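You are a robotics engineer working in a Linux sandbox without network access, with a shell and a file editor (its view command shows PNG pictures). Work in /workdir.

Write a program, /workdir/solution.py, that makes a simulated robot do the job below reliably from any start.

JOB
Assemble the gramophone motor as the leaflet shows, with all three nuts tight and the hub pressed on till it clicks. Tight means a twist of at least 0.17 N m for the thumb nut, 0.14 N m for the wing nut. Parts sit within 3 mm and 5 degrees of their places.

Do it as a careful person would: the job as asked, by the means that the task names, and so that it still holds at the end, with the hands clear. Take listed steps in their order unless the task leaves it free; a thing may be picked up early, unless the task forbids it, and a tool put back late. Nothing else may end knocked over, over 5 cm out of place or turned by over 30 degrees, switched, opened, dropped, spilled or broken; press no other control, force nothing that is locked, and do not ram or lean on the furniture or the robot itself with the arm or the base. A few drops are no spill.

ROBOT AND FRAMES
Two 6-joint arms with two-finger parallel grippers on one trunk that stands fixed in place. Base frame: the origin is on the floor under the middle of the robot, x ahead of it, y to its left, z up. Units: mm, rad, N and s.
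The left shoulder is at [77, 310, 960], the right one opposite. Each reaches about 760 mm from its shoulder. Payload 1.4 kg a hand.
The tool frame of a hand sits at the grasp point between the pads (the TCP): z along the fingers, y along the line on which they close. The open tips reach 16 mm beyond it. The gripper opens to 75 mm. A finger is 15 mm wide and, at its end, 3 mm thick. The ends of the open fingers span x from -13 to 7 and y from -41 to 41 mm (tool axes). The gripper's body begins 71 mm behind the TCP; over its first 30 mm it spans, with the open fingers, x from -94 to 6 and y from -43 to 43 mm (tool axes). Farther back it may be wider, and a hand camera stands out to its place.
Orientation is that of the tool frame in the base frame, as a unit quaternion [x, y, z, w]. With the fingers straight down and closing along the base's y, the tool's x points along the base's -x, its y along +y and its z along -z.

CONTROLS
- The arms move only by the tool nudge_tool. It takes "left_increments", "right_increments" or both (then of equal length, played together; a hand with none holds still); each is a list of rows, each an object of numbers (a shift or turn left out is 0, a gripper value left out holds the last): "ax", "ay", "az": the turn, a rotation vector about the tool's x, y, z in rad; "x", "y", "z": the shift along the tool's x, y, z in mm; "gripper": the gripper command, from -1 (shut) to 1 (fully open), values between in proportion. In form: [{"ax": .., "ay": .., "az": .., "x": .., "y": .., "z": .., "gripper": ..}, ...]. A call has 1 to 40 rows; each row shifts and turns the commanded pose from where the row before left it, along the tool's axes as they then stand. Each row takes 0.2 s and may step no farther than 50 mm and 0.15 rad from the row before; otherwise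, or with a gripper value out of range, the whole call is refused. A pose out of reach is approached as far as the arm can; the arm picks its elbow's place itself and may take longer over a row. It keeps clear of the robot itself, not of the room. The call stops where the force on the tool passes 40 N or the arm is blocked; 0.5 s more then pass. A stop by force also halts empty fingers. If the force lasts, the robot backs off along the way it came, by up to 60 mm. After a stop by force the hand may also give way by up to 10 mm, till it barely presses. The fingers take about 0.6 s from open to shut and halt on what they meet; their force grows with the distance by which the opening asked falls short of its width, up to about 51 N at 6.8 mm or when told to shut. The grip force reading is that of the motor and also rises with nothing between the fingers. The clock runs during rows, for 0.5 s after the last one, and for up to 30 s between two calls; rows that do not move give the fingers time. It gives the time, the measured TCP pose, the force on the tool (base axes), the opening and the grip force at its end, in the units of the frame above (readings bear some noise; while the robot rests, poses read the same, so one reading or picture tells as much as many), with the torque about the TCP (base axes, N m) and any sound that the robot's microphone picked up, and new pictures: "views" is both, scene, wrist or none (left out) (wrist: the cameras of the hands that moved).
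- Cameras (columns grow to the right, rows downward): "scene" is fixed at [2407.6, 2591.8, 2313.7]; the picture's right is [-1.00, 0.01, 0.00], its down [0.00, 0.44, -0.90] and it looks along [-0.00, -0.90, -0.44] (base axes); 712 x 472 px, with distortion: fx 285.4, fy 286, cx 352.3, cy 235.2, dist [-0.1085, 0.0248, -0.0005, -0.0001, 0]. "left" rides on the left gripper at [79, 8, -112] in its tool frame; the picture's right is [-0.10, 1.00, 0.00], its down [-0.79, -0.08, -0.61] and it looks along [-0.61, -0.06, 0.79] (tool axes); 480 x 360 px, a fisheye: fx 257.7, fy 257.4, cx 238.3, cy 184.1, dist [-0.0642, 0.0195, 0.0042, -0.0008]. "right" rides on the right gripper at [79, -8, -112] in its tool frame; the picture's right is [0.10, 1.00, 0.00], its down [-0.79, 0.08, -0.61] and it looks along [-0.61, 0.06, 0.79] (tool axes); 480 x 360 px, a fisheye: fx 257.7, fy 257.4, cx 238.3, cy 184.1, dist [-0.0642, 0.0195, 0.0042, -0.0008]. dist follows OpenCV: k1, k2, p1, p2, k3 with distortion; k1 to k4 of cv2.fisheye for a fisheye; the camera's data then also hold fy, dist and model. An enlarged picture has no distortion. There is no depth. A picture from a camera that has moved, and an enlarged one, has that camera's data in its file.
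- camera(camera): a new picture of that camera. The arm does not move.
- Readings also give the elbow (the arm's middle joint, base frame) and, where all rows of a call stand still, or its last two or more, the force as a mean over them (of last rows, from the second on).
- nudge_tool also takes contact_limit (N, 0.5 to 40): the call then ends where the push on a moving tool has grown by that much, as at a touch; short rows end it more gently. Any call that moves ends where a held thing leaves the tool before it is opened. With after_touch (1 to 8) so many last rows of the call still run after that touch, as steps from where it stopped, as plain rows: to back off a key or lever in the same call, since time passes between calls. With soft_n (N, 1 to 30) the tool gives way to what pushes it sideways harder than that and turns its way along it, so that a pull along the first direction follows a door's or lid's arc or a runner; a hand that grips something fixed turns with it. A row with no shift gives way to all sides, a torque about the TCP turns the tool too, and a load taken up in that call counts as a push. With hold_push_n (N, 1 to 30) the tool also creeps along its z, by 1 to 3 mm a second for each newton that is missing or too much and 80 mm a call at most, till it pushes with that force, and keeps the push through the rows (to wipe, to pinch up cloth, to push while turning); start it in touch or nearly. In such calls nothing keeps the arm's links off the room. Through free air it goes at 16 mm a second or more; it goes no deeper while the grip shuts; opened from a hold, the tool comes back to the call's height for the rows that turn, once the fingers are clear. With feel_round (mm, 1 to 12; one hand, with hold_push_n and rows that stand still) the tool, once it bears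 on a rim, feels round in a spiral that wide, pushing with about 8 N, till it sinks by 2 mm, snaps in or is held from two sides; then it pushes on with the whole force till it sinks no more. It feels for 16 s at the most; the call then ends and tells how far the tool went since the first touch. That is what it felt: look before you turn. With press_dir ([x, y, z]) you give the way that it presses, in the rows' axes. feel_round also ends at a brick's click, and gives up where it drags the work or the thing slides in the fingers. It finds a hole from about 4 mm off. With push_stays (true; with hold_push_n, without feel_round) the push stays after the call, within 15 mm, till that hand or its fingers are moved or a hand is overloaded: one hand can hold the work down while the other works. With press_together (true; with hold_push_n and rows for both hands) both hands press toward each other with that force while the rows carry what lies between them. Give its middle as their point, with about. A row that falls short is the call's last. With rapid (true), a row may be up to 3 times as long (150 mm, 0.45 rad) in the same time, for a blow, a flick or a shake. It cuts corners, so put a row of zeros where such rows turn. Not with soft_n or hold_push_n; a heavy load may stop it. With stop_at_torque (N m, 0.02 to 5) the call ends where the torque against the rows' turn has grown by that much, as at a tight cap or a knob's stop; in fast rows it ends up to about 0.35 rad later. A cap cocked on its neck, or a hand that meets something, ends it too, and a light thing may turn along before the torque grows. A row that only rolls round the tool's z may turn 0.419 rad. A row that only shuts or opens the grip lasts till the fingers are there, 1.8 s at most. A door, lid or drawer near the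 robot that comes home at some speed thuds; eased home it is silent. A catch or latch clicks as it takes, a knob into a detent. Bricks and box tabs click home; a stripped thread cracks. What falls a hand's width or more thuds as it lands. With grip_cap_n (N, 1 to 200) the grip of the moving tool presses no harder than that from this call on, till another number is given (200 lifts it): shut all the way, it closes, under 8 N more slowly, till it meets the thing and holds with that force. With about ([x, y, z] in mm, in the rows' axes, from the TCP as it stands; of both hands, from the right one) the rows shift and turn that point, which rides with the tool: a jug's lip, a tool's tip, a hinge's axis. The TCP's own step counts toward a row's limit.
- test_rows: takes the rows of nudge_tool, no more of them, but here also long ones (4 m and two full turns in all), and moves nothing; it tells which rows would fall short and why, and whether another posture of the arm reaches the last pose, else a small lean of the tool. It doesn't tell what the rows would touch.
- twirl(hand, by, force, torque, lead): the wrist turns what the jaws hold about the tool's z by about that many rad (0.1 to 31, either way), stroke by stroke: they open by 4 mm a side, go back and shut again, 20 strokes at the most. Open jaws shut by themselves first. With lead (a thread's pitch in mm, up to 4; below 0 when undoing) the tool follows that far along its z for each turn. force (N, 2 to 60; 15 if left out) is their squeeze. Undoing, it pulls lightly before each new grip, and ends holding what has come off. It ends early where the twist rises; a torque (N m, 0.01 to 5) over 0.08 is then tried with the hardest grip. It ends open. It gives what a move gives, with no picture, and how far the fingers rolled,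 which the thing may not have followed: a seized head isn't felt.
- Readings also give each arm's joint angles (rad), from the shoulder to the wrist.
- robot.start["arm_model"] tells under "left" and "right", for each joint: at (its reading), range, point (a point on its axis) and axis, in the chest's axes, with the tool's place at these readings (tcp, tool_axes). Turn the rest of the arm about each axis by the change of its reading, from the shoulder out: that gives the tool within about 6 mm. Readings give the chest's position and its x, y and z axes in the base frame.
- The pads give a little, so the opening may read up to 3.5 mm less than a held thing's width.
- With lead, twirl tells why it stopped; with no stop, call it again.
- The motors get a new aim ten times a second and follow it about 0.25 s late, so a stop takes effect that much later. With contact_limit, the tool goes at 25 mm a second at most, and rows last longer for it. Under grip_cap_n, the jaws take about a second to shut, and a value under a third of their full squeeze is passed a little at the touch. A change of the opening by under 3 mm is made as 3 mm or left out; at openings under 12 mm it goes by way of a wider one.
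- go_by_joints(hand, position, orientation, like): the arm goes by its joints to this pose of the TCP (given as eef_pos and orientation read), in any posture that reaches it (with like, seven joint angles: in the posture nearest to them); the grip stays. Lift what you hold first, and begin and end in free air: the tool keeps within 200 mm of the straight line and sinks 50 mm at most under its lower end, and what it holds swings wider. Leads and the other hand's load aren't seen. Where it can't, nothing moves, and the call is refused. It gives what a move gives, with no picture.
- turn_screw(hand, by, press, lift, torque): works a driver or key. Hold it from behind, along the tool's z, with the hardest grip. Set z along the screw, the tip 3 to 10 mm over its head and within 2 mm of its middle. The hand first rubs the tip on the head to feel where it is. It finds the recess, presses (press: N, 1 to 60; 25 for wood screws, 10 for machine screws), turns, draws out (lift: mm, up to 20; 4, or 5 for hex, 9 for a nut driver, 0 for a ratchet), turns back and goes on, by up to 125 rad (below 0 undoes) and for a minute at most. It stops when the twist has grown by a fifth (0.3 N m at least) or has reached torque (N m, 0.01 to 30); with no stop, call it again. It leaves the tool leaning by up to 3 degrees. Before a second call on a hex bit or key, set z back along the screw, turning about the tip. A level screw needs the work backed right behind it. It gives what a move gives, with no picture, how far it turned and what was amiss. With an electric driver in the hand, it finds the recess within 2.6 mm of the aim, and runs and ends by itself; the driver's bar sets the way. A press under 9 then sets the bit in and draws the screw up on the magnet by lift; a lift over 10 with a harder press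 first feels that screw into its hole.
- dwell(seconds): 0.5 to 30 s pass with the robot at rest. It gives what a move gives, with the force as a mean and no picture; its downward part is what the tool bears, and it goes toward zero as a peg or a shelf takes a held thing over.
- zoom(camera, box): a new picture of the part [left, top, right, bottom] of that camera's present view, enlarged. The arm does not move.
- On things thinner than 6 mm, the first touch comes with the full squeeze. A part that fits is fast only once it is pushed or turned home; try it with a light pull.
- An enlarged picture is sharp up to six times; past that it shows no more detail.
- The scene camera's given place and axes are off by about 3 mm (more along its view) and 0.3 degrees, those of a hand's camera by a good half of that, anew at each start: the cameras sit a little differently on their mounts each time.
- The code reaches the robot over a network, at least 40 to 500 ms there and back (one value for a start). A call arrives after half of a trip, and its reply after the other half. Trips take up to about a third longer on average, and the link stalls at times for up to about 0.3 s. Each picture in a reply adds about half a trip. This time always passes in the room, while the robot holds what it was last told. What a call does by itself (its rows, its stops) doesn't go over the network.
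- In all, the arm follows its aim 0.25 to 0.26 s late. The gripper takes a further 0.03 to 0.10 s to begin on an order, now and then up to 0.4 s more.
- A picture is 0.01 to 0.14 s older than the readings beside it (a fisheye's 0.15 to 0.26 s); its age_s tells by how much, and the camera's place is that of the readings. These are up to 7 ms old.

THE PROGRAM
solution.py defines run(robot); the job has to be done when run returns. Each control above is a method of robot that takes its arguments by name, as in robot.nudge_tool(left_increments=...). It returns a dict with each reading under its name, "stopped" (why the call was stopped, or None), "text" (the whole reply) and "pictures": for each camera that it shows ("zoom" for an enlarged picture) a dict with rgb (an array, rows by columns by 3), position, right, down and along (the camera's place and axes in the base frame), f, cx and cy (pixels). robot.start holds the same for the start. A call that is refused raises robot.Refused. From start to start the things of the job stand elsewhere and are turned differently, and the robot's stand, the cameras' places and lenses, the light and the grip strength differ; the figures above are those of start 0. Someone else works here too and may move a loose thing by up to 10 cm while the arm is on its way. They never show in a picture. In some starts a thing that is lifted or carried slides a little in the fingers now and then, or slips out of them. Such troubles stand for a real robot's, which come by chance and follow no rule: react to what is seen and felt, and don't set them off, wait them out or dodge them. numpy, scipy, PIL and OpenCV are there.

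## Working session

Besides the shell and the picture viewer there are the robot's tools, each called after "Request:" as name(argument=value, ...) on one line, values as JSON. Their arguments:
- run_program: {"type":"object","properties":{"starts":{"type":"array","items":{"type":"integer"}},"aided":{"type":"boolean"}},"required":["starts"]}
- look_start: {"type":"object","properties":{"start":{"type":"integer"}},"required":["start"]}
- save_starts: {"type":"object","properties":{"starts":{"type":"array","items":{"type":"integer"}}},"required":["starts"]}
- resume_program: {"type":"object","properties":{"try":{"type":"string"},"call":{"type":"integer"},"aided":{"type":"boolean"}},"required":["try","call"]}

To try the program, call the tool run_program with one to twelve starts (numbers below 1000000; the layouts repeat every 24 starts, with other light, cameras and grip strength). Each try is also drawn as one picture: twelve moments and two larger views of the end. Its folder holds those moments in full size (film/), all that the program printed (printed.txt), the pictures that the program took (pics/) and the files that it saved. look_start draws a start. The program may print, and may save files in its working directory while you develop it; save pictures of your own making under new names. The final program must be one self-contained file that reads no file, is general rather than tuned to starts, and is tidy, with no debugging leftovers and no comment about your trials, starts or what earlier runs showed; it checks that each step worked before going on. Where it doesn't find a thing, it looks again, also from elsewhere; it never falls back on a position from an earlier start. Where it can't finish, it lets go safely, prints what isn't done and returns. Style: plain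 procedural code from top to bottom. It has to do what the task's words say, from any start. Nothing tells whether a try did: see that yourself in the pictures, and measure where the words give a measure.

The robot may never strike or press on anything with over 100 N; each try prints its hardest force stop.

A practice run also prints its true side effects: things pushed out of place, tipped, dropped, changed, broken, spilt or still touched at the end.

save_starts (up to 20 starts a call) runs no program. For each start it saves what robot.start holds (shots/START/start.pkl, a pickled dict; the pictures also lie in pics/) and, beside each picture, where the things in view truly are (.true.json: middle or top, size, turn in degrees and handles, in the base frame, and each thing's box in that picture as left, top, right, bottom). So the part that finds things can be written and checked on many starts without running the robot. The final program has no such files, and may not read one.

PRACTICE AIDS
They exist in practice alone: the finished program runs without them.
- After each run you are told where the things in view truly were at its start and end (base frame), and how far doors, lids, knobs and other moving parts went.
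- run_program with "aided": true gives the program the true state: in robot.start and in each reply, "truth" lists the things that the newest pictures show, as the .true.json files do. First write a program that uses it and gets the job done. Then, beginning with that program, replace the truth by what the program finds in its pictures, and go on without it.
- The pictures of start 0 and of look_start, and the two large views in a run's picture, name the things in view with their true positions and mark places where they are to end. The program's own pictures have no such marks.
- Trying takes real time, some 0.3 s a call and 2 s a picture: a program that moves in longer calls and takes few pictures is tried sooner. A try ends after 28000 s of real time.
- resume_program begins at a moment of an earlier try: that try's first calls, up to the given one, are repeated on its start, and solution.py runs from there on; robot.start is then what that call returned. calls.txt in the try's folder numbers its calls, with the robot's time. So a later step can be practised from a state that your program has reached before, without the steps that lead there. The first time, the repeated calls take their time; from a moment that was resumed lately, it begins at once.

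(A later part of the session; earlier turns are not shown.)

```bash
cd /workdir && cat src/10_math.py src/20_solids.py src/25_things.py
```

```text
"""Assembles the gramophone motor. Lengths are in mm, angles in rad, poses are 4x4 matrices."""
from functools import lru_cache
from itertools import islice, product
from types import SimpleNamespace

import cv2
import numpy as np
from scipy.spatial import ConvexHull
from scipy.spatial.transform import Rotation

job = SimpleNamespace()     # what is known while the job runs; filled in by run()


# ---------------------------------------------------------------- poses

UP = np.array([0.0, 0.0, 1.0])
DEG = np.pi / 180


def unit(v):
    v = np.asarray(v, float)
    return v / (np.linalg.norm(v, axis=-1, keepdims=True) + 1e-12)


def rot(v):
    return cv2.Rodrigues(np.asarray(v, float))[0]


def rotvec(R):
    return Rotation.from_matrix(R).as_rotvec()


def pose(R=np.eye(3), p=(0, 0, 0)):
    T = np.eye(4)
    T[:3, :3], T[:3, 3] = R, p
    return T


def shift(x, y, z):
    return pose(p=(x, y, z))


def spin(angle):
    return pose(rot([0, 0, angle]))


def inv(T):
    return pose(T[:3, :3].T, -T[:3, :3].T @ T[:3, 3])


def apply(T, points):
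    return np.asarray(points, float) @ T[:3, :3].T + T[:3, 3]


def twist(x, pivot=np.zeros(3)):
    """The motion that turns by x[3:] about the pivot and shifts by x[:3]."""
    R = rot(x[3:])
    return pose(R, pivot + x[:3] - R @ pivot)


def untwist(T, pivot=np.zeros(3)):
    return np.r_[apply(T, pivot) - pivot, rotvec(T[:3, :3])]


def turn_onto(a, b):
    """The least rotation that takes direction a to direction b."""
    a, b = unit(a), unit(b)
    axis = np.cross(a, b)
    if np.linalg.norm(axis) < 1e-9:
        axis = np.cross(a, [0.6, 0.8, 0.0])
    return rot(unit(axis) * np.arccos(np.clip(a @ b, -1, 1)))


def turned(T, R, pivot):
    return pose(R, pivot - R @ pivot) @ T


def angle_between(a, b):
    return np.arccos(np.clip(unit(a) @ unit(b), -1, 1))


def heading(T):
    return np.arctan2(T[1, 0], T[0, 0])


def wrap(angle, period=2 * np.pi):
    return (angle + period / 2) % period - period / 2


def downward(yaw, lean):
    """Fingers down with the camera behind them, facing yaw, the tips leaning forward by lean."""
    return rot([0, 0, yaw]) @ rot([0, -lean, 0]) @ np.diag([-1.0, 1.0, -1.0])


# ---------------------------------------------------------------- the arms' geometry

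HANDS = {'left': 1.0, 'right': -1.0}
WRIST = np.array([-44.0, 0.0, -166.3])
UPPER_ARM, FOREARM, WRIST_LINK, ELBOW_BEND = 264.0, 252.2, 74.0, 0.2401
JOINT_LOW = np.array([-2.583, -1.536, ELBOW_BEND + 0.1, -1.536, 0.035, -2.059])
JOINT_HIGH = np.array([3.019, 2.059, 3.054, 1.536, 3.107, 2.059])


def shoulder(hand):
    return np.array([60.0, 300.0 * HANDS[hand], 960.0])


def forward(hand, q):
    """The tool's pose at six joint angles."""
    side = HANDS[hand]
    a, b, c = q[1], q[1] + q[2] - ELBOW_BEND, q[1] + q[2] + q[3]
    out = 20 + UPPER_ARM * np.sin(a) + FOREARM * np.sin(b) + WRIST_LINK * np.sin(c)
    up = UPPER_ARM * np.cos(a) + FOREARM * np.cos(b) + WRIST_LINK * np.cos(c)
    swing = rot([0, 0, -side * q[0]])
    R = swing @ rot([0, c, 0]) @ rot([side * (np.pi / 2 - q[4]), 0, 0]) @ rot([0, 0, -side * q[5]])
    return pose(R, shoulder(hand) + swing @ [out, 0, up] - R @ WRIST)


def backward(hand, T):
    """The six joint angles for a pose of the tool; the elbow is straight if that is too far."""
    side = HANDS[hand]
    w = apply(T, WRIST) - shoulder(hand)
    swing = np.arctan2(w[1], w[0])
    R = rot([0, 0, -swing]) @ T[:3, :3]
    c = np.arctan2(R[0, 2], R[2, 2]) % (2 * np.pi)
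    out = np.hypot(w[0], w[1]) - 20 - WRIST_LINK * np.sin(c)
    up = w[2] - WRIST_LINK * np.cos(c)
    cosine = min((out ** 2 + up ** 2 - UPPER_ARM ** 2 - FOREARM ** 2) / (2 * UPPER_ARM * FOREARM), 1.0)
    bend = np.arccos(cosine)
    a = np.arctan2(out, up) - np.arctan2(FOREARM * np.sin(bend), UPPER_ARM + FOREARM * cosine)
    return np.array([-side * swing, a, bend + ELBOW_BEND, c - a - bend - ELBOW_BEND,
                     np.pi / 2 + side * np.arcsin(np.clip(R[1, 2], -1, 1)),
                     -side * np.arctan2(R[1, 0], R[1, 1])])


def within_limits(hand, T):
    return forward(hand, np.clip(backward(hand, T), JOINT_LOW + 0.01, JOINT_HIGH - 0.01))


# ---------------------------------------------------------------- solids
# A solid holds samples of its visible edges, the rods and convex hulls that hide things behind
# them, and convex lumps that stand for its bulk.

SAMPLE = 0.5
POINT, ALONG, FACE_A, FACE_B, BRIGHT = (slice(i, i + 3) for i in range(0, 15, 3))
LIMB, CREASE, TOOTH = 15, 16, 17


def solid():
    return SimpleNamespace(edges=np.zeros((0, 18)), rods=np.zeros((0, 5)), hulls=[], lumps=[], inset=0.25)


def add_edge(m, points, along, face_a, face_b, bright=(0, 0, 0), limb=0.0, crease=1.0, tooth=0.0):
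    """bright points to the edge's brighter side; limb is the radius of a round flank; crease is the
    edge's weight where both of its faces show; tooth is the angle from one tooth to the next."""
    rows = np.zeros((len(points), 18))
    for columns, value in ((POINT, points), (ALONG, along), (FACE_A, face_a), (FACE_B, face_b),
                           (BRIGHT, bright), (LIMB, limb), (CREASE, crease), (TOOTH, tooth)):
        rows[:, columns] = value
    m.edges = np.vstack([m.edges, rows])


def steps_along(length):
    count = max(1, int(length / SAMPLE))
    return (np.arange(count) + 0.5) / count


def add_line(m, a, b, face_a, face_b, **kind):
    a, b = np.asarray(a, float), np.asarray(b, float)
    points = a + np.outer(steps_along(np.linalg.norm(b - a)), b - a)
    add_edge(m, points, unit(b - a), face_a, face_b, **kind)


def spokes(angles):
    return np.c_[np.cos(angles), np.sin(angles), np.zeros(len(angles))]


def add_ring(m, centre, radius, face_a, face_b, hole=False):
    """The faces' normals are given as (outward, upward)."""
    out = spokes(2 * np.pi * steps_along(2 * np.pi * radius))
    add_edge(m, centre + radius * out, np.cross(UP, out), face_a[0] * out + face_a[1] * UP,
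             face_b[0] * out + face_b[1] * UP, bright=out * hole)


def add_bore(m, x, y, z, radius, facing=1):
    add_ring(m, (x, y, z), radius, (0, facing), (0, facing), hole=True)


def add_rod(m, x, y, radius, z0, z1, top_radius=None):
    top_radius = top_radius or radius
    m.rods = np.vstack([m.rods, (x, y, min(radius, top_radius), z0, z1)])
    out = spokes(np.arange(20) * np.pi / 10)
    m.lumps.append(np.vstack([(x, y, z0) + radius * out, (x, y, z1) + top_radius * out]))


def add_lathe(m, profile, x=0.0, y=0.0):
    """A turned piece; its profile of (radius, height) runs from below up. Inner corners get a ring."""
    profile = np.array(profile, float)
    normals = unit(np.diff(profile, axis=0)[:, ::-1] * [1, -1])
    for (radius, z), before, after in zip(profile[1:], normals, normals[1:]):
        add_ring(m, (x, y, z), radius, before, after)
    for (r0, z0), (r1, z1) in zip(profile, profile[1:]):
        if z1 > z0:
            add_rod(m, x, y, r0, z0, z1, r1)
            t = steps_along(z1 - z0)
            for side in (1, -1):
                add_edge(m, (x, y, z0) + np.outer(t * (z1 - z0), UP), UP, 0, 0,
                         limb=side * (r0 + t * (r1 - r0)))


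def add_post(m, x, y, radius, z0, z1, point, tip_radius):
    add_lathe(m, [(radius, z0), (radius, z1 - point), (tip_radius, z1), (0, z1)], x, y)


def add_hull(m, corners):
    corners = np.asarray(corners, float)
    m.hulls.append(np.unique(ConvexHull(corners).equations.round(4), axis=0))
    m.lumps.append(corners)


def add_prism(m, base, rise, dark=False, skip=(), **kind):
    """A convex polygon drawn out along rise; the sides listed in skip get no edges."""
    base, rise = np.asarray(base, float), np.asarray(rise, float)
    add_hull(m, np.vstack([base, base + rise]))
    up, following = unit(rise), np.roll(base, -1, 0)
    outs = unit(np.cross(following - base, up))
    outs *= np.sign(((base - base.mean(0)) * outs).sum(1))[:, None]
    for i, (a, b, out) in enumerate(zip(base, following, outs)):
        if i in skip:
            continue
        lines = [(a, b, -up), (a + rise, b + rise, up)]
        if (i - 1) % len(base) not in skip:
            lines.append((a, a + rise, outs[i - 1]))
        for start, end, face in lines:
            add_line(m, start, end, out, face, bright=(out + face) * dark, **kind)


def oblong(x0, x1, y0, y1, z):
    return np.array([(x0, y0, z), (x1, y0, z), (x1, y1, z), (x0, y1, z)], float)


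def add_box(m, x0, x1, y0, y1, z0, z1, **kind):
    add_prism(m, oblong(x0, x1, y0, y1, z0), (0, 0, z1 - z0), **kind)


def add_gear(m, count, tooth, z0, z1, uprights=False):
    """tooth lists the corners of one tooth as (fraction of the pitch, radius)."""
    radii = [radius for _, radius in tooth]
    add_rod(m, 0, 0, max(radii), z0, z1)
    m.rods[-1, 2] = np.mean(radii)
    angles = [(i + part) * 2 * np.pi / count for i in range(count) for part, _ in tooth]
    corners = spokes(angles) * np.tile(radii, count)[:, None]
    outs, pitch = unit(np.cross(np.roll(corners, -1, 0) - corners, UP)), 2 * np.pi / count
    for i, (a, b, out) in enumerate(zip(corners, np.roll(corners, -1, 0), outs)):
        add_line(m, a + z1 * UP, b + z1 * UP, out, UP, tooth=pitch)
        add_line(m, a + z0 * UP, b + z0 * UP, out, -UP, tooth=pitch)
        if uprights and radii[i % len(tooth)] == max(radii):
            add_line(m, a + z0 * UP, a + z1 * UP, out, outs[i - 1], crease=0.3, tooth=pitch)


def spur(root, tip):
    return [(-0.4, root), (-0.1, tip), (0.1, tip), (0.4, root)]


def moved_edges(edges, T):
    edges = edges.copy()
    edges[:, :15] = (edges[:, :15].reshape(-1, 3) @ T[:3, :3].T).reshape(-1, 15)
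    edges[:, POINT] += T[:3, 3]
    return edges


def tooth_phases(edges, count):
    """The edges with their teeth turned on by even shares of a pitch."""
    plain, teeth = edges[edges[:, TOOTH] == 0], edges[edges[:, TOOTH] > 0]
    if len(teeth) == 0:
        return [edges]
    return [np.vstack([plain, moved_edges(teeth, spin(teeth[0, TOOTH] * (i / count - 0.5)))]) for i in range(count)]


def joined(pieces):
    """One solid from upright (solid, pose) pieces; how their teeth are turned counts as unknown."""
    whole = solid()
    for m, T in pieces:
        whole.edges = np.vstack([whole.edges, moved_edges(m.edges[m.edges[:, TOOTH] == 0], T)])
        for x, y, radius, z0, z1 in m.rods:
            x, y, lift = apply(T, (x, y, 0))
            whole.rods = np.vstack([whole.rods, (x, y, radius, z0 + lift, z1 + lift)])
        whole.hulls += [planes @ inv(T) for planes in m.hulls]
        whole.lumps += [apply(T, corners) for corners in m.lumps]
    return whole


def corners_of(m):
    return np.vstack(m.lumps)


def middle_of(m, T):
    corners = corners_of(m)
    return apply(T, (corners.min(0) + corners.max(0)) / 2)


def size_of(m):
    return np.linalg.norm(np.ptp(corners_of(m), axis=0))


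def swollen(m, by):
    """The solid, hiding a little more than it does."""
    return SimpleNamespace(**{**vars(m), 'inset': -by})


def hidden(m, eye, points):
    """Which of the points the solid hides from the eye; all in the solid's frame."""
    rays, inset = eye - points, m.inset
    x, y, radius, z0, z1 = m.rods.T
    px, py = points[:, :1] - x, points[:, 1:2] - y
    a = (rays[:, :2] ** 2).sum(1)[:, None] + 1e-9
    b = px * rays[:, :1] + py * rays[:, 1:2]
    square = b * b - a * (px * px + py * py - (radius - inset) ** 2)
    root = np.sqrt(np.maximum(square, 0))
    low = (z0 + inset / 2 - points[:, 2:]) / (rays[:, 2:] + 1e-9)
    high = (z1 - inset / 2 - points[:, 2:]) / (rays[:, 2:] + 1e-9)
    enter = np.maximum(np.maximum((-b - root) / a, np.minimum(low, high)), 0)
    leave = np.minimum(np.minimum((-b + root) / a, np.maximum(low, high)), 1)
    covered = ((square > 0) & (enter < leave)).any(1)
    for planes in m.hulls:
        rate = rays @ planes[:, :3].T + 1e-9
        t = -(points @ planes[:, :3].T + planes[:, 3] + inset) / rate
        enter = np.maximum(np.where(rate < 0, t, 0).max(1), 0)
        covered |= enter < np.minimum(np.where(rate > 0, t, 1).min(1), 1)
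    return covered


# ---------------------------------------------------------------- the things of the job
# Each stands on z = 0, and a part's origin lies on the axis of its bore. The bed's own frame (x away
# from the robot, y to its left) is the frame in which all the work is planned.

STUD, ARBOR, WHEEL_POST, BUSH, GOVERNOR_POST = 100.0, 50.0, 5.0, -31.0, -59.0     # y on the bed
PLATE_TOP, WASHER_TOP, BRIDGE_LEVEL, BRIDGE_TOP = 16.0, 18.0, 78.0, 86.0          # z on the bed
BRAKE_X, BRAKE_PINS = -31.0, (-46.0, -72.0)
PAWL_PIN, STOP_PIN = (10.9, 23.5), (-5.0, 20.55)
BOARD_TOP, TABLE_TOP = 0.0, -12.0
BOARD = (-140.0, 160.0, -400.0, 400.0)                                            # the board under the bed
PEGS = {'spindle': (40, -75), 'second wheel': (40, 75), 'governor': (40, -5), 'brake': (-35, -65),
        'left pillar': (-40, 60), 'right pillar': (-40, 0)}                       # places on the peg board


def make_bed():
    m = solid()
    add_box(m, -54.6, 54.6, -119.6, 119.6, 0.4, 15.6, dark=True, crease=0)
    label = oblong(-52, -38, 0, 100, PLATE_TOP)
    for a, b in zip(label, np.roll(label, -1, 0)):
        add_line(m, a, b, UP, UP, bright=unit(np.cross(UP, b - a)))
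    add_hull(m, np.vstack([label - 2 * UP, label - UP]))
    for y in (STUD, -STUD):
        add_post(m, 0, y, 3, PLATE_TOP, 103, 1.5, 2)
    for y, washer, radius, top, point, tip in ((ARBOR, 7.95, 4, 105, 1.6, 2.95), (WHEEL_POST, 6.95, 3, 85, 2, 1.2),
                                               (GOVERNOR_POST, 6.35, 2.45, 85, 2, 1)):
        add_lathe(m, [(washer, PLATE_TOP), (washer, WASHER_TOP), (0, WASHER_TOP)], 0, y)
        add_post(m, 0, y, radius, WASHER_TOP, top, point, tip)
    add_lathe(m, [(7.9, PLATE_TOP), (7.9, 36), (0, 36)], 0, BUSH)
    add_bore(m, 0, BUSH, 36, 3.6)
    for y in BRAKE_PINS:
        add_post(m, BRAKE_X, y, 2.25, PLATE_TOP, 25.1, 1.5, 1.4)
    return m


def make_barrel():
    m = solid()
    add_gear(m, 72, spur(34.75, 37), 0, 4)
    add_lathe(m, [(29, 4), (29, 30.7), (0, 30.7)])
    add_lathe(m, [(8.8, 30.7), (8.8, 32), (0, 32)])
    add_bore(m, 0, 0, 32, 4.25)
    add_bore(m, 0, 0, 0, 4.25, facing=-1)
    return m


def make_spindle():
    m = solid()
    add_lathe(m, [(0, 0), (2, 0), (3.45, 2), (3.45, 21.5)])
    add_gear(m, 44, spur(20.9, 22.6), 21.5, 25.3)
    add_lathe(m, [(3.45, 25.3), (3.45, 35)])
    add_lathe(m, [(8.7, 35), (8.7, 48)])
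    add_lathe(m, [(8, 48), (3.45, 48), (3.45, 86.6), (2, 90), (0, 90)])
    return m


def make_second_wheel():
    m = solid()
    add_lathe(m, [(9.9, 0), (9.9, 8)])
    add_lathe(m, [(6.3, 8), (6.3, 36)])
    add_gear(m, 56, spur(27, 28.85), 35.8, 39.75)
    add_lathe(m, [(8.85, 39.75), (8.85, 55.7), (0, 55.7)])
    add_bore(m, 0, 0, 55.9, 3.3)
    return m


def make_governor():
    m = solid()
    add_lathe(m, [(0, 0), (5, 0), (5, 17), (6.7, 17), (6.7, 27), (4.75, 27), (4.75, 50.6)])
    add_rod(m, 0, 0, 13, 37, 47)
    add_lathe(m, [(0, 50.6), (16, 50.6), (16, 58), (0, 58)])
    add_bore(m, 0, 0, 58, 2.55)
    return m


def make_brake():
    m = solid()
    add_box(m, -8.8, 8.8, -18.85, 18.85, 0, 10)
    add_box(m, -5.75, 6.8, -6.8, 6.8, 10, 61)
    add_box(m, 6.8, 14, -4.8, 4.8, 52, 60)
    for y in (-13, 13):
        add_bore(m, 0, y, 10, 2.9)
    return m


def make_pillar():
    m = solid()
    add_lathe(m, [(0, 0.2), (8, 0.2), (8, 61.8), (0, 61.8)])
    add_bore(m, 0, 0, 62, 3.3)
    add_bore(m, 0, 0, 0, 3.3, facing=-1)
    return m


def make_bridge():
    m = solid()
    add_box(m, -20, 20, -116, 116, 0, 8)
    for y, radius in ((STUD, 3.45), (-STUD, 3.45), (ARBOR, 4.45), (WHEEL_POST, 3.5), (BUSH, 4.35), (GOVERNOR_POST, 2.95)):
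        add_bore(m, 0, y, 8, radius)
    add_post(m, *PAWL_PIN, 2.15, 8, 19, 1.1, 1.1)
    add_post(m, *STOP_PIN, 1.5, 8, 15, 1, 0.6)
    return m


def make_thumb_nut():
    m = solid()
    add_lathe(m, [(0, 0), (7, 0), (7, 4.2)])
    add_lathe(m, [(11.7, 4.2), (11.7, 13.8)])
    add_gear(m, 24, [(-0.4, 11.45), (-0.18, 11.93), (0.18, 11.93), (0.4, 11.45)], 4.2, 13.8)
    add_bore(m, 0, 0, 14, 3.35)
    add_bore(m, 0, 0, 0, 3.35, facing=-1)
    return m


def make_ratchet():
    m = solid()
    add_gear(m, 24, [(0, 17.25), (0.2, 20.1)], 0, 8, uprights=True)
    add_bore(m, 0, 0, 8, 4.35)
    add_bore(m, 0, 0, 0, 4.35, facing=-1)
    return m


def make_pawl():
    m = solid()
    add_lathe(m, [(0, 0), (5.45, 0), (5.45, 10), (0, 10)])
    m.edges = m.edges[m.edges[:, 0] < 3.6]
    add_prism(m, [(3.4, -3.7, 0), (20.8, -1.7, 0), (18.7, 3.3, 0), (3.4, 4.45, 0)], (0, 0, 10), skip=(3,))
    add_bore(m, 0, 0, 10, 2.45)
    add_bore(m, 0, 0, 0, 2.45, facing=-1)
    return m


def make_wing_nut():
    m = solid()
    add_lathe(m, [(0, 0), (8, 0), (8, 11.5), (0, 11.5)])
    add_bore(m, 0, 0, 11.5, 4.25)
    add_bore(m, 0, 0, 0, 4.25, facing=-1)
    wing = [(7.7, 2.3), (19.8, 8.4), (20.9, 10), (20.9, 18.7), (18.8, 21), (12.5, 20.5), (7.7, 12)]
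    for side in (1, -1):
        add_prism(m, [(-2, side * y, z) for y, z in wing], (4, 0, 0), skip=(6,))
    return m


def make_hub():
    m = solid()
    add_lathe(m, [(0, 0), (10.8, 0), (10.8, 12.6), (24, 12.6), (24, 20.8), (0, 20.8)])
    add_lathe(m, [(22.2, 20.8), (22.2, 21.8), (0, 21.8)])
    add_lathe(m, [(9, 21.8), (3.5, 21.8), (3.5, 29.5), (1.5, 32), (0, 32)])
    return m


def make_peg_board():
    m = solid()
    add_box(m, -69.6, 69.6, -109.6, 109.6, 0.4, 7.6, crease=0.3)
    m.hulls[0] = m.hulls[0] @ shift(0, 0, 2)
    add_lathe(m, [(11, 8), (11, 24), (0, 24)], *PEGS['spindle'])
    m.lumps.pop()
    for x, y, _ in np.r_[PEGS['spindle'], 0] + 8 * spokes(np.arange(8) * np.pi / 4):
        add_rod(m, x, y, 3, 8, 24)
    for name in ('second wheel', 'governor', 'left pillar', 'right pillar'):
        add_rod(m, *PEGS[name], 2.8, 8, 30)
    return m


def make_bridge_rest():
    m = solid()
    for y in (-80, 80):
        add_box(m, -30, 30, y - 5, y + 5, 0, 10)
    add_box(m, -5, 5, -75, 75, 0, 10)
    return m


def make_leaflet():
    """A sheet that leans back on its foot; its bulk rises in steps."""
    m = solid()
    add_prism(m, [(0, -210, 0), (140, -210, 265), (144, -210, 263), (5, -210, 0)], (0, 420, 0))
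    add_box(m, 3, 193, -210, 210, 0, 2)
    m.lumps = [np.vstack([oblong(x, 193, -210, 210, z) for z in (0, (x + 7) * 265 / 140)]) for x in range(0, 140, 7)]
    return m


def make_board():
    m = solid()
    add_box(m, *BOARD, TABLE_TOP, BOARD_TOP)
    m.hulls[0] = m.hulls[0] @ shift(0, 0, 2)
    return m


def make_unexplored():
    """The room that is left free till the bench has been looked over."""
    m = solid()
    m.lumps = [oblong(*BOARD, 100)] + [oblong(188 + 8 * step, 520, -290, 220, 14 * (step + 1)) for step in range(24)]
    return m
```

```bash
cd /workdir && cat src/30_vision.py src/50_survey.py
```

```text
# ---------------------------------------------------------------- fitting solids to pictures

def make_view(rgb, f, centre, camera):
    """A pinhole picture with its colour gradients; camera is the camera's pose."""
    smooth = cv2.GaussianBlur(rgb.astype(np.float32), (0, 0), 1.0)
    gradient = np.dstack([cv2.Sobel(smooth, -1, dx, 1 - dx, scale=0.125) for dx in (1, 0)])
    faint = 1.5 + 2.5 * np.median(np.linalg.norm(gradient, axis=2))
    return SimpleNamespace(rgb=rgb, smooth=smooth, gx=gradient[..., :3].copy(), gy=gradient[..., 3:].copy(),
                           keep=np.ones(rgb.shape[:2], np.float32), faint=faint, f=f,
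                           centre=np.array(centre, float), camera=camera, blockers=[])


def project(view, points):
    q = apply(inv(view.camera), points)
    return view.f * q[..., :2] / np.maximum(q[..., 2:], 1.0) + view.centre


def ray_through(view, pixel):
    flat = (np.asarray(pixel) - view.centre) / view.f
    return unit(flat @ view.camera[:3, :2].T + view.camera[:3, 2])


def on_level(view, pixel, level):
    """Where the line of sight through a pixel comes down to a level."""
    eye, ray = view.camera[:3, 3], ray_through(view, pixel)
    return eye + ray * (level - eye[2]) / np.minimum(ray[..., 2:], -0.01)


def pixel_size(view, point):
    return np.linalg.norm(point - view.camera[:3, 3]) / view.f


def in_sight(view, points, blockers=()):
    pixels = project(view, points)
    seen = ((pixels > 3) & (pixels < np.array(view.rgb.shape[1::-1]) - 4)).all(1)
    seen &= apply(inv(view.camera), points)[:, 2] > 20
    for m, T in list(view.blockers) + list(blockers):
        back, i = inv(T), np.flatnonzero(seen)
        seen[i] = ~hidden(m, apply(back, view.camera[:3, 3]), apply(back, points[i]))
    return seen


def own_outline(m, eye, spacing):
    """The edge samples of a solid that show from the eye, with round flanks moved to their limbs."""
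    edges = m.edges[::max(1, int(spacing / SAMPLE))].copy()
    rays = eye - edges[:, POINT]
    faces = ((rays * edges[:, FACE_A]).sum(1) > 0).astype(int) + ((rays * edges[:, FACE_B]).sum(1) > 0)
    edges[:, CREASE] = np.where(edges[:, LIMB] != 0, 1, np.choose(faces, [0, 1, edges[:, CREASE]]))
    edges, rays = edges[edges[:, CREASE] > 0], rays[edges[:, CREASE] > 0] * [1, 1, 0]
    radius, far = edges[:, LIMB:LIMB + 1], np.linalg.norm(rays, axis=1)[:, None] + 1e-9
    sine = np.minimum(abs(radius) / far, 1)
    edges[:, POINT] += (np.cross(UP, rays) * radius * np.sqrt(1 - sine ** 2) + rays * abs(radius) * sine) / far
    edges = edges[sine[:, 0] < 1]
    return edges[~hidden(m, eye, edges[:, POINT])]


def outline(view, m, T, blockers=(), spacing=3.0):
    """The visible edge samples of a solid at pose T, about spacing pixels apart."""
    size = pixel_size(view, apply(T, m.edges[::20, POINT].mean(0)))
    edges = own_outline(m, apply(inv(T), view.camera[:3, 3]), spacing * size)
    return edges[in_sight(view, apply(T, edges[:, POINT]), blockers)]


def in_picture(view, edges, T):
    """Pixels and normals of edge samples, and how a shift in space moves each along its normal."""
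    M = inv(view.camera) @ T
    q, along = apply(M, edges[:, POINT]), edges[:, ALONG] @ M[:3, :3].T
    tangent = along[:, :2] * q[:, 2:] - q[:, :2] * along[:, 2:]
    normals = unit(tangent[:, ::-1] * [-1, 1])
    slope = np.c_[normals, -(normals * q[:, :2]).sum(1) / q[:, 2]] * view.f / q[:, 2:]
    return view.f * q[:, :2] / q[:, 2:] + view.centre, normals, slope @ view.camera[:3, :3].T


def nearest_edges(view, pixels, normals, brighter, width):
    """For each sample the offset along its normal to the best edge within about width pixels, and
    how clear that edge is, from 0 to 1."""
    reach = int(np.ceil(2.5 * width)) + 1
    steps = np.arange(-reach, reach + 1)
    line = pixels[:, None] + steps[:, None] * normals[:, None]
    grids = [(line + k * normals[:, None, ::-1] * [-1, 1]).astype(np.float32) for k in (-1.0, 1.0)]
    gx, gy = (sum(cv2.remap(g, grid, None, cv2.INTER_LINEAR) for grid in grids) / 2 for g in (view.gx, view.gy))
    across = gx * normals[:, None, :1] + gy * normals[:, None, 1:]
    power = (across ** 2).sum(2)
    clear = power / (power + view.faint ** 2) * (power / ((gx ** 2 + gy ** 2).sum(2) + 1e-6)) ** 4
    clear *= np.where(across.sum(2) * brighter[:, None] < 0, 0.1, 1)
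    clear *= cv2.remap(view.keep, line.astype(np.float32), None, cv2.INTER_NEAREST)
    size = np.sqrt(power)
    a, b, c = size[:, :-2], size[:, 1:-1], size[:, 2:]
    peak = (b > a) & (b >= c)
    offsets = steps[1:-1] + peak * 0.5 * (a - c) / np.minimum(a - 2 * b + c, -1e-6)
    clear = peak * clear[:, 1:-1] * np.exp(-0.5 * (offsets / width) ** 2)
    best = np.arange(len(clear)), clear.argmax(1)
    return offsets[best], clear[best]


def matches(view, edges, T, width):
    pixels, normals, slope = in_picture(view, edges, T)
    brighter = (slope * (edges[:, BRIGHT] @ T[:3, :3].T)).sum(1)
    return (slope, *nearest_edges(view, pixels, normals, brighter, width))


def outline_in_phase(view, m, T, blockers):
    """The outline, with the teeth turned as the picture shows them."""
    phases = tooth_phases(outline(view, m, T, blockers), 8)
    return phases[0] if len(phases) == 1 else max(phases, key=lambda edges: matches(view, edges, T, 1.5)[2].sum())


def fit(views, m, T, spread, pivot=None, blockers=(), search=2.0, prior=None, axes=np.eye(3)):
    """Moves a solid from pose T onto the edges in the pictures, looking about search mm far. spread tells
    how far its shift along the axes and its turn about them, at the pivot, may lie from the prior."""
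    prior = T if prior is None else prior
    middle = apply(prior, corners_of(m).mean(0))
    pivot = middle if pivot is None else np.asarray(pivot, float)
    scaled = np.kron(np.eye(2), axes) / spread
    belief = scaled @ scaled.T
    reaches = search * np.array([1, 1, 0.7, 0.5, 0.35, 0.2, 0.1, 0.1])
    for i, reach in enumerate(reaches):
        if i in (0, 2, 4, 6):
            shown = [outline_in_phase(view, m, T, blockers) for view in views]
        info, pull, found, total = np.zeros((6, 6)), np.zeros(6), 0.0, 0.0
        for view, edges in zip(views, shown):
            if len(edges) == 0:
                continue
            width = np.clip(reach / pixel_size(view, middle), 1.2, 14) if i < 7 else 1.3
            slope, offsets, clear = matches(view, edges, T, width)
            J = np.c_[slope, np.cross(apply(T, edges[:, POINT]) - pivot, slope)]
            weights = clear * edges[:, CREASE] / (width + 0.5) ** 2
            info += J.T @ (J * weights[:, None])
            pull += J.T @ (weights * offsets)
            found, total = found + clear @ edges[:, CREASE], total + edges[:, CREASE].sum()
        step = np.linalg.solve(info + belief, pull - belief @ untwist(T @ inv(prior), pivot))
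        T = twist(step, pivot) @ T
    return SimpleNamespace(pose=T, score=found / (total + 10), found=found, total=total, info=info, pivot=pivot)


def thorough_fit(views, m, T, spread, steps, **options):
    """A fit that is begun again from each of the steps away, as like edges side by side can mislead it."""
    options = {'prior': T, **options}
    best = fit(views, m, T, spread, **options)
    for step in steps:
        for way in (1, -1):
            other = fit(views, m, pose(p=way * np.asarray(step)) @ best.pose, spread, **options)
            if other.score > best.score + 0.005:
                best = other
                break
    return best


def edge_maps(view, shrink):
    """How well an edge of each of twelve directions fits near each pixel of the shrunk picture."""
    small, keep = (cv2.resize(picture, None, fx=1 / shrink, fy=1 / shrink, interpolation=cv2.INTER_AREA)
                   for picture in (view.smooth, view.keep))
    gx, gy = (cv2.Sobel(small, -1, dx, 1 - dx, scale=0.125) for dx in (1, 0))
    whole = (gx ** 2 + gy ** 2).sum(2) + 1e-6
    faint = 5 + 3 * np.sqrt(np.median(whole))
    maps = []
    for angle in np.arange(12) * np.pi / 12:
        power = ((gx * float(np.cos(angle)) + gy * float(np.sin(angle))) ** 2).sum(2)
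        clear = (keep > 0.8) * power / (power + faint ** 2) * (power / whole) ** 4
        maps.append(cv2.GaussianBlur(cv2.dilate(clear, np.ones((3, 3))), (0, 0), 0.8))
    return np.array(maps, np.float32)


def sweep(view, m, poses, reach, grain, blockers=(), rolls=(0,)):
    """Slides the solid over the picture, up to reach mm from each of the poses, in steps of about
    grain mm, and rolls it about the line of sight. Gives the best poses, the very best first."""
    eye, middle = view.camera[:3, 3], middle_of(m, np.eye(4))
    size = pixel_size(view, apply(poses[0], middle))
    shrink = max(1.0, grain / size)
    span = int(reach / size / shrink) + 1
    maps = np.pad(edge_maps(view, shrink), ((0, 0), (span, span + 1), (span, span + 1)))
    windows = np.lib.stride_tricks.sliding_window_view(maps, (2 * span + 1,) * 2, axis=(1, 2))
    results, last = [], np.array(windows.shape[2:0:-1]) - 1
    for unrolled in poses:
        edges = outline(view, m, unrolled, blockers, spacing=2.5 * shrink)
        pitches = edges[:, TOOTH] * np.linalg.norm(edges[:, :2], axis=1)
        phases = tooth_phases(edges[(pitches == 0) | (pitches > 3 * grain)], 3)
        for roll in rolls:
            T = turned(unrolled, rot(roll * unit(apply(unrolled, middle) - eye)), eye)
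            pixels, normals, _ = in_picture(view, np.vstack(phases), T)
            u, v = np.clip(np.round((pixels + 0.5) / shrink - 0.5).astype(int), 0, last).T.reshape(2, len(phases), -1)
            direction = np.round(np.arctan2(normals[:, 1], normals[:, 0]) * 12 / np.pi).astype(int) % 12
            scores = windows[direction.reshape(u.shape), v, u].sum(1).max(0) / (len(phases[0]) + 10)
            results.append((scores.max(), np.unravel_index(scores.argmax(), scores.shape)[::-1], T))
    found = []
    for _, place, T in sorted(results, key=lambda result: -result[0])[:60]:
        here = project(view, apply(T, middle))
        turn = turn_onto(ray_through(view, here), ray_through(view, here + (np.array(place) - span) * shrink))
        found.append(turned(T, turn, eye))
    return found


def without_lines(view, length):
    """The view without its straight edges that are longer than so many pixels, and the pixels of
    the clear edges that are left."""
    dx, dy = ((8 * g).astype(np.int16) for g in (view.gx, view.gy))
    v, u = np.nonzero(cv2.Canny(dx, dy, 6 * view.faint, 12 * view.faint, L2gradient=True))
    gx, gy = view.gx[v, u], view.gy[v, u]
    normals = np.arctan2(2 * (gx * gy).sum(1), (gx * gx - gy * gy).sum(1)) / 2
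    straight = np.zeros(view.keep.shape, np.uint8)
    for angle in np.arange(360) * np.pi / 360:
        i = np.flatnonzero(abs(wrap(normals - angle, np.pi)) < 0.12)
        levels = np.round(u[i] * np.cos(angle) + v[i] * np.sin(angle)).astype(int) + 2000
        votes = np.convolve(np.bincount(levels, minlength=3), [1, 1, 1], 'same')
        i = i[votes[levels] > length * max(abs(np.cos(angle)), abs(np.sin(angle)))]
        straight[v[i], u[i]] = 1
    keep = view.keep * (1 - cv2.dilate(straight, np.ones((7, 7))))
    return SimpleNamespace(**{**vars(view), 'keep': keep}), np.c_[u, v][keep[v, u] > 0]

# ---------------------------------------------------------------- getting to know the bench

def assembly():
    """The bed with what has been built on it."""
    return joined([(thing.solid, thing.pose) for thing in job.things.values() if thing.fixed])


def best_fit(views, m, poses, spread, **options):
    return max((fit(views, m, T, spread, **options) for T in poses), key=lambda result: result.score)


def fit_fingers(hand):
    """Finds how the camera sits on the hand, from where it sees the open fingers."""
    view = in_tool_frame(look(hand, apply(tool_pose(hand), (0, 0, -4)), 135))
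    view.blockers = []
    outlines, eye = make_finger_outlines(gap_of(hand)), view.camera[:3, 3]
    result = fit([view], outlines, sweep(view, outlines, [np.eye(4)], 7, 0.5)[0], (2, 2, 2, 0.003, 0.003, 0.003),
                 pivot=eye, search=1.5, prior=np.eye(4))
    if result.score > 0.5:
        job.mounts[hand] = inv(result.pose) @ job.mounts[hand]
    return result.score > 0.5


def sight_bed(hand, doubt):
    """Looks at the bed from where the hand is; doubt is how many mm it may seem to be off."""
    bed, middle = assembly(), np.array([0.0, 0.0, 30.0])
    view = look(hand, middle, 270 + doubt)
    eye, turn = view.camera[:3, 3], doubt / 400
    guesses = [twist(np.r_[unit(middle - eye) * depth, 0, 0, yaw], middle)
               for depth in np.linspace(-1, 1, 3) * doubt / 3 for yaw in np.linspace(-turn, turn, 5)]
    result = best_fit([view], bed, sweep(view, bed, guesses, doubt + 3, 1.2)[:3], (20, 20, 20, 0.1, 0.1, 0.1),
                      pivot=middle, search=2.5)
    result = fit([view], bed, result.pose, (20, 20, 20, 0.1, 0.1, 0.1), pivot=middle, search=1.5)
    if result.score > 0.45:
        note_sight(view, result, rounds=3)
    return result.score > 0.45


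def find_bed(hand):
    """Looks over the bench from one place after another till the bed is seen."""
    bed, side = assembly(), HANDS[hand]
    for x, y, yaw in ((380, 90, -0.3), (360, -10, -0.5), (380, 220, 0), (300, 90, 0), (420, 130, -1.2)):
        glide(hand, [job.bases[hand] @ pose(downward(yaw * side, 0.15), (x, y * side, 990))], gap=FULL_GAP)
        view = wide_look(hand)
        ahead = view.tool[:3, 3] * [1, 1, 0] + [60, 0, 0]
        guesses = [pose(p=ahead + [0, across, height]) @ spin(yaw)
                   for across in (-130, 0, 130) for height in (-20, 0, 20) for yaw in np.arange(-16, 17, 4) * DEG]
        found = [sweep(view, bed, guesses[i:i + 27], 130, 2.0)[:3] for i in (0, 27, 54)]
        result = best_fit([view], bed, sum(found, []), (20, 20, 20, 0.08, 0.08, 0.08), search=5)
        if result.score > 0.35:
            before = list(job.sights), job.errors
            note_sight(view, result, rounds=4)
            if sight_bed(hand, 12) and fit_fingers(hand):
                return
            job.sights, job.errors = before
            update_estimate(0)
    raise Stuck('the motor bed was not found')


def viewpoint(hand, target, yaw, lean, distance):
    """The pose from which the camera sees the target, distance mm away and just short of the fingertips."""
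    R = downward(yaw, lean)
    mount = mount_of(hand)
    return pose(R, target - R @ (mount[:3, 3] + distance * unit([0, 0, 45] - mount[:3, 3])))


def look_from(hand, goal):
    """Takes the empty hand to a pose, or to one as near as it reaches that is well over all things."""
    room = clearance(relief(standing_things(), 15), apply(drawn_in(hand, goal), hand_points(FULL_GAP)))
    travel(hand, shift(0, 0, max(0, 20 - room)) @ goal, gap=FULL_GAP)


def look_over(hand, x, y, turn=0.0, distance=290):
    """Takes the camera to where it sees the bench around a point, as steeply as the arm reaches."""
    point = np.array([x, y, BOARD_TOP])
    goals = [viewpoint(hand, point, bearing(hand, point) + turn, lean, distance) for lean in np.arange(-15, 46, 5) * DEG]
    look_from(hand, next((goal for goal in goals if room_in_joints(joints_for(hand, goal)) > 0.03), goals[-1]))


def bearing(hand, point):
    x, y, _ = point - apply(job.bases[hand], shoulder(hand))
    return np.arctan2(y, x)


def calibrate(hand):
    """Looks at the bed with the wrist turned many ways, to learn the arm's errors."""
    for other in HANDS:
        if other != hand:
            park(other)
    find_bed(hand)
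    middle, side, seen = np.array([0.0, 0.0, 30.0]), HANDS[hand], 0
    for turn, lean, distance, doubt in ((50, 20, 330, 40), (90, 10, 320, 30), (45, 45, 300, 20), (0, 0, 310, 15),
                                        (-10, 40, 280, 12), (-55, 25, 290, 12), (-90, 15, 300, 12)):
        look_from(hand, viewpoint(hand, middle, bearing(hand, middle) + turn * side * DEG, lean * DEG, distance))
        seen += sight_bed(hand, doubt)
    if seen < 4:
        raise Stuck(f'the {hand} camera does not show the bed well enough')
```

```bash
cd /workdir && cat src/55_finding.py
```

```text
# ---------------------------------------------------------------- finding things

BENCH = (-182.0, 330.0, -480.0, 480.0)
LOOKOUTS = [(65, -260), (-110, -230), (-110, -30), (140, 80), (170, 280), (10, 270), (-110, 220), (-110, 30),
            (-90, -370), (-90, 370), (140, -90), (200, -330), (90, 400)]
PLATES = ('board', 'bed', 'peg board', 'bridge rest', 'bridge')      # a part may fall on top of these
SURE, LIKELY, POSSIBLE = 0.42, 0.24, 0.15                            # merits of a fit


def find_stand(name):
    """Finds the leaflet, the peg board or the bridge's rest, with the parts that are on it."""
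    stand = job.things[name]
    group = joined([(stand.solid, np.eye(4))] + [(job.things[part].solid, T) for part, T in stand.load.items()])
    x, y, level = stand.region
    guesses = [shift(x + dx, y + dy, level) @ spin(yaw) for dx in (-70, 0, 70) for dy in (-70, 0, 70)
               for yaw in np.arange(-15, 16, 3) * DEG]
    for turn, dx, dy in ((0, 0, 0), (0.5, -40, 0), (-0.5, 0, 60), (0, -60, -60)):
        look_over(stand.hand, stand.lookout[0] + dx, stand.lookout[1] + dy, turn, stand.lookout[2])
        view = wide_look(stand.hand)
        spread, blockers = (20, 20, 3, 0.01, 0.01, 0.1), [(assembly(), np.eye(4))]
        found = [grounded_at(view, T, level) for T in sweep(view, group, guesses, 50, 2.5, blockers)[:6]]
        result = best_fit([view], group, found, spread, search=6, blockers=blockers)
        result = fit([view], group, grounded_at(view, result.pose, level), spread, search=3, blockers=blockers)
        if result.score > 0.4:
            stand.pose = grounded_at(view, result.pose, level)
            for part, T in stand.load.items():
                job.things[part].pose = stand.pose @ T
            return True
    return False


def grounded_at(view, T, level):
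    """The upright pose on a level that looks most like T."""
    return pose(p=on_level(view, project(view, T[:3, 3]), level)) @ spin(heading(T))


def known_shapes(margin, without=(), plates=True):
    """The things whose place is known, swollen by a margin; with their flat tops or without."""
    shapes = []
    for name, thing in job.things.items():
        if thing.pose is not None and name not in ('board', *without):
            m = swollen(thing.solid, margin)
            m.hulls = m.hulls[1:] if name in PLATES and not plates else m.hulls
            shapes.append((m, thing.pose))
    return shapes


def odd_spots(view, on_plates):
    """Places on the bench that show edges of more than one direction and are not a known thing's,
    the plainest first."""
    step = 2.0
    grid = np.stack(np.meshgrid(np.arange(*BENCH[:2], step), np.arange(*BENCH[2:], step), BOARD_TOP, indexing='ij'), -1)[:, :, 0]
    pixels = project(view, grid).astype(np.float32)
    free = (np.linalg.norm(grid - view.camera[:3, 3], axis=2) < 430) & (cv2.remap(view.keep, pixels, None, cv2.INTER_NEAREST) > 0)
    free[free] = in_sight(view, grid[free], known_shapes(3, plates=not on_plates))
    free = cv2.erode(free.astype(np.uint8), np.ones((5, 5)))
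    plan = cv2.remap(np.log(view.smooth + 30), pixels, None, cv2.INTER_LINEAR)
    gx, gy = (cv2.Sobel(plan, -1, dx, 1 - dx, scale=0.125) * free[..., None] for dx in (1, 0))
    xx, xy, yy = (cv2.GaussianBlur(product.sum(2), (0, 0), 4) for product in (gx * gx, gx * gy, gy * gy))
    odd = np.sqrt(np.maximum((xx + yy) / 2 - np.hypot((xx - yy) / 2, xy), 0))
    peaks = (odd == cv2.dilate(odd, np.ones((13, 13)))) & (odd > 0.07)
    corners = np.vstack([on_level(view, project(view, apply(T, corners_of(m))), BOARD_TOP) for m, T in standing_things()])
    apart = np.linalg.norm(grid[peaks][:, None] - corners, axis=2).min(1)
    return grid[peaks][np.argsort(-odd[peaks] * np.clip(apart / 20, 0.3, 1))]


def floors_for(names):
    """Two reliefs of the other things: a part that lies on them keeps over the first and meets the second."""
    return [relief(standing_things(['unexplored', *names]), margin) for margin in (-7, 4)]


def way_to_floor(m, T, ray, floors):
    """How far the solid has to move along the ray to neither stick in the floor nor hang over it."""
    steps = np.arange(-60, 60, 0.5)
    points = apply(T, np.vstack([corners_of(m), m.edges[::8, POINT]])) + steps[:, None, None] * ray
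    steps = steps[(clearance(floors[0], points) > -0.3) & (clearance(floors[1], points) < 0.3)]
    return min(steps, key=abs, default=60.0)


def nearest_like(thing, A, B):
    """Of the poses in which a part looks as at A, the one that is turned least from B."""
    A = max((A @ like for like in thing.likes), key=lambda T: np.trace(T[:3, :3].T @ B[:3, :3]))
    return pose(turn_onto(B[:3, 2], A[:3, 2]) @ B[:3, :3], A[:3, 3]) if is_round(thing) else A


def alike(thing, A, B, distance, angle):
    if np.linalg.norm(middle_of(thing.solid, A) - middle_of(thing.solid, B)) > distance:
        return False
    return np.linalg.norm(untwist(nearest_like(thing, A, B) @ inv(B))[3:]) < angle


def candidates(view, name, middle, any_way, floors):
    """Poses around a point in which the part's outline suits the picture: as it was last seen and as
    it lies on a level floor or, with any_way, tipped over a step and turned any way."""
    thing, blockers, found = job.things[name], blockers_of(name), []
    m, ray, size = thing.solid, unit(middle - view.camera[:3, 3]), size_of(thing.solid)

    def add(turns, count, **options):
        poses = [pose(R, middle - middle_of(m, pose(R))) for R in turns]
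        poses = sweep(view, m, poses, 14 + size / 3, size / 55, blockers, **options)
        found.extend(islice((T for T in poses if not any(alike(thing, T, other, 5, 0.25) for other in found)), count))

    if not any_way:
        if thing.pose is not None:
            add([thing.pose[:3, :3]], 1)
        for side, _ in rests(name):
            count = 1 if is_round(thing) and abs(side[2]) > 0.99 else int(max(36, size / 2))
            add([rot(2 * np.pi * i / count * UP) @ turn_onto(side, -UP) for i in range(count)], 1)
        return found
    around = spokes(np.arange(24) * np.pi / 12)
    uphill = level_under(floors[1], middle + (size / 3 + 14) * around) @ around
    if is_round(thing) and np.linalg.norm(uphill) > 10:
        for flat in (0, np.pi):
            add([rot((flat + tilt) * unit(np.cross(uphill, UP))) for tilt in np.arange(10, 70, 4) * DEG], 2)
    if is_round(thing):
        sides = spokes(np.arange(0.1, np.pi, 0.17))[:, [1, 2, 0]]
    else:
        levels = (np.arange(120) + 0.5) / 60 - 1
        sides = spokes(np.arange(120) * 2.4) * np.sqrt(1 - levels ** 2)[:, None] + np.outer(levels, UP)
    add([turn_onto(side, -ray) for side in sides], 3 if is_round(thing) else 5, rolls=np.arange(30) * np.pi / 15)
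    return found


def rested(view, name, T, floors):
    """Fits of a part near the pose T: as it is, and settled on a side. The merit counts how likely it lies so."""
    thing, blockers, results = job.things[name], blockers_of(name), []
    m, middle, side = thing.solid, middle_of(thing.solid, T), settled(thing, -T[2, :3])
    ray, uneven = unit(middle - view.camera[:3, 3]), np.ptp(level_under(floors[1], apply(T, corners_of(m)))) > 5
    ways = [(T, 0.15, -0.05 if uneven else -0.2)]
    if angle_between(side, -T[2, :3]) < 0.5:
        flat = turned(T, turn_onto(T[:3, :3] @ side, -UP), middle)
        shaky = not any(slant > 0 and same_side(thing, side, rest) for rest, slant in rests(name))
        ways.append((flat, 0.01, -0.08 * shaky) if abs(side[2]) > 0.99 else (flat, 0.03, -0.02 - 0.08 * shaky))
    for start, tilt, bonus in ways:
        result = fit([view], m, start, (8, 8, 8, tilt, tilt, 0.2), search=1.5, blockers=blockers)
        step = way_to_floor(m, result.pose, ray, floors)
        result.pose, result.name = pose(p=np.clip(0.6 * step, -5, 5) * ray) @ result.pose, name
        result.merit = result.score + bonus - 0.03 * (T[2, 2] < -0.5) - (step / 45) ** 2
        results.append(result)
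    return results


def recognise(view, names, spot):
    """The best fit of any of the named parts that lies at the spot, or None.
    A fit counts for less where it leaves edges close around it unexplained."""
    eye, floors, results = view.camera[:3, 3], floors_for(names), []
    coarse = np.indices(np.array(view.keep.shape[::-1]) // 4).reshape(2, -1).T * 4 + 1.5
    clear = in_sight(view, on_level(view, coarse, TABLE_TOP - 5), known_shapes(2, names, plates=False))
    view.keep = view.keep * cv2.resize(clear.reshape(view.keep.shape[1] // 4, -1).T.astype(np.float32), view.keep.shape[::-1])
    view, pixels = without_lines(view, max(42, *(job.things[name].longest + 12 for name in names)) / pixel_size(view, spot))
    marks = on_level(view, pixels, TABLE_TOP - 5)
    marks = marks[in_sight(view, marks, known_shapes(4, names))]
    sight_line = on_level(view, project(view, spot), np.arange(min(eye[2] - 60, 120), TABLE_TOP, -1.0)[:, None])
    for any_way in (False, True):
        for name in names:
            m = job.things[name].solid
            middle = sight_line[np.argmax(sight_line[:, 2] - level_under(floors[0], sight_line) < min(size_of(m) / 6, 15))]
            for T in candidates(view, name, middle, any_way, floors):
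                rough = fit([view], m, T, (10, 10, 8, 0.3, 0.3, 0.3), search=size_of(m) / 25, blockers=blockers_of(name))
                for result in rested(view, name, rough.pose, floors) if rough.score > 0.2 else []:
                    back = inv(result.pose)
                    inner, outer = (hidden(swollen(m, by), apply(back, eye), apply(back, marks)) for by in (3.5, 14))
                    result.merit -= 0.6 * (outer & ~inner).sum() / (outer.sum() + 20)
                    result.middle = middle_of(m, result.pose)
                    if not any(touches(other, apply(inv(at), [result.middle]), 2) for other, at in known_shapes(0, names)):
                        results.append(result)
        if any(result.merit > SURE + 0.06 for result in results):
            break
    return max(results, key=lambda result: result.merit, default=None)


def identify(hand, names, spot):
    """Looks closely at a spot. Gives the fit of the named part that may lie there, or None."""
    result = recognise(look(hand, spot, max(size_of(job.things[name].solid) for name in names) + 45), names, spot)
    return result if result is not None and result.merit > POSSIBLE else None


def nearer_hand(x, y):
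    return min(HANDS, key=lambda hand: np.hypot(*apply(job.bases[hand], shoulder(hand))[:2] - (x, y)))


def second_look(names, point, turn):
    """Looks at a point from close by, turned so far from the arm's direction. Gives what is seen, or None."""
    hand = nearer_hand(*point[:2])
    look_over(hand, *point[:2], turn * HANDS[hand], 200)
    result = identify(hand, names, point)
    return result if result is not None and result.merit > LIKELY else None


def search(names, lookouts, on_plates):
    """Looks for loose parts from one lookout after another, and then from other sides. What is not
    plain at first sight is looked at again."""
    for turn, distance in ((0, 290), (0.7, 250), (-0.7, 250)):
        looked_at = np.zeros((0, 3))
        for x, y in lookouts:
            hand, doubts = nearer_hand(x, y), []
            look_over(hand, x, y, turn, distance)
            view = wide_look(hand)
            for spot in odd_spots(view, on_plates)[:8]:
                fresh = (np.linalg.norm(looked_at - spot, axis=1) < 14).sum() < 2
                if unknown(names) and fresh and in_sight(view, spot[None], known_shapes(8, plates=not on_plates))[0]:
                    looked_at, result = np.vstack([looked_at, spot]), identify(hand, unknown(names), spot)
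                    if result is not None and result.merit > SURE:
                        job.things[result.name].pose = result.pose
                    elif result is not None and all(np.linalg.norm(result.middle - other.middle) > 15 for other in doubts):
                        doubts.append(result)
            for doubt in sorted(doubts, key=lambda doubt: -doubt.merit):
                if unknown(names) and not any(touches(m, apply(inv(T), [doubt.middle]), 2) for m, T in known_shapes(0)):
                    result = second_look(unknown(names), doubt.middle, 0.6 - turn)
                    if result is not None and (result.merit > SURE or np.linalg.norm(result.middle - doubt.middle) < 15):
                        job.things[result.name].pose = result.pose
            if not unknown(names):
                return
    raise Stuck('not found: ' + ', '.join(unknown(names)))


def unknown(names):
    return [name for name in names if job.things[name].pose is None]


def stand_of(name):
    return next((stand for stand in job.stands if name in job.things[stand].load), None)


def find_again(name, point):
    """Finds a part that is missed, beginning around the point where it was last known to be."""
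    thing, stand = job.things[name], stand_of(name)
    if stand is not None:
        before = job.things[stand].pose
        if find_stand(stand) and np.linalg.norm(untwist(inv(before) @ job.things[stand].pose) * [1, 1, 1, 0, 0, 100]) > 12:
            return
        del job.things[stand].load[name]
    thing.pose = None
    around = [point[:2] + way for way in ((0, 0), (-70, 0), (0, 80), (0, -80))]
    search([name], around + sorted(LOOKOUTS, key=lambda place: np.linalg.norm(place - point[:2])), on_plates=True)


def look_again(name, turn):
    """Makes sure of how a part lies, from another side."""
    thing = job.things[name]
    middle = middle_of(thing.solid, thing.pose)
    result = second_look([name], middle, turn)
    if result is None:
        find_again(name, middle)
    else:
        thing.pose = result.pose


def survey():
    """Learns the arms' errors and where everything lies."""
    for hand in HANDS:
        calibrate(hand)
        for name in job.stands:
            if job.things[name].hand == hand and not find_stand(name):
                raise Stuck(f'the {name} was not found')
    search(unknown(job.parts), LOOKOUTS, on_plates=False)
    del job.things['unexplored']
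    left, right = job.things['left thumb nut'], job.things['right thumb nut']
    left.pose, right.pose = sorted([left.pose, right.pose], key=lambda T: -T[1, 3])
```

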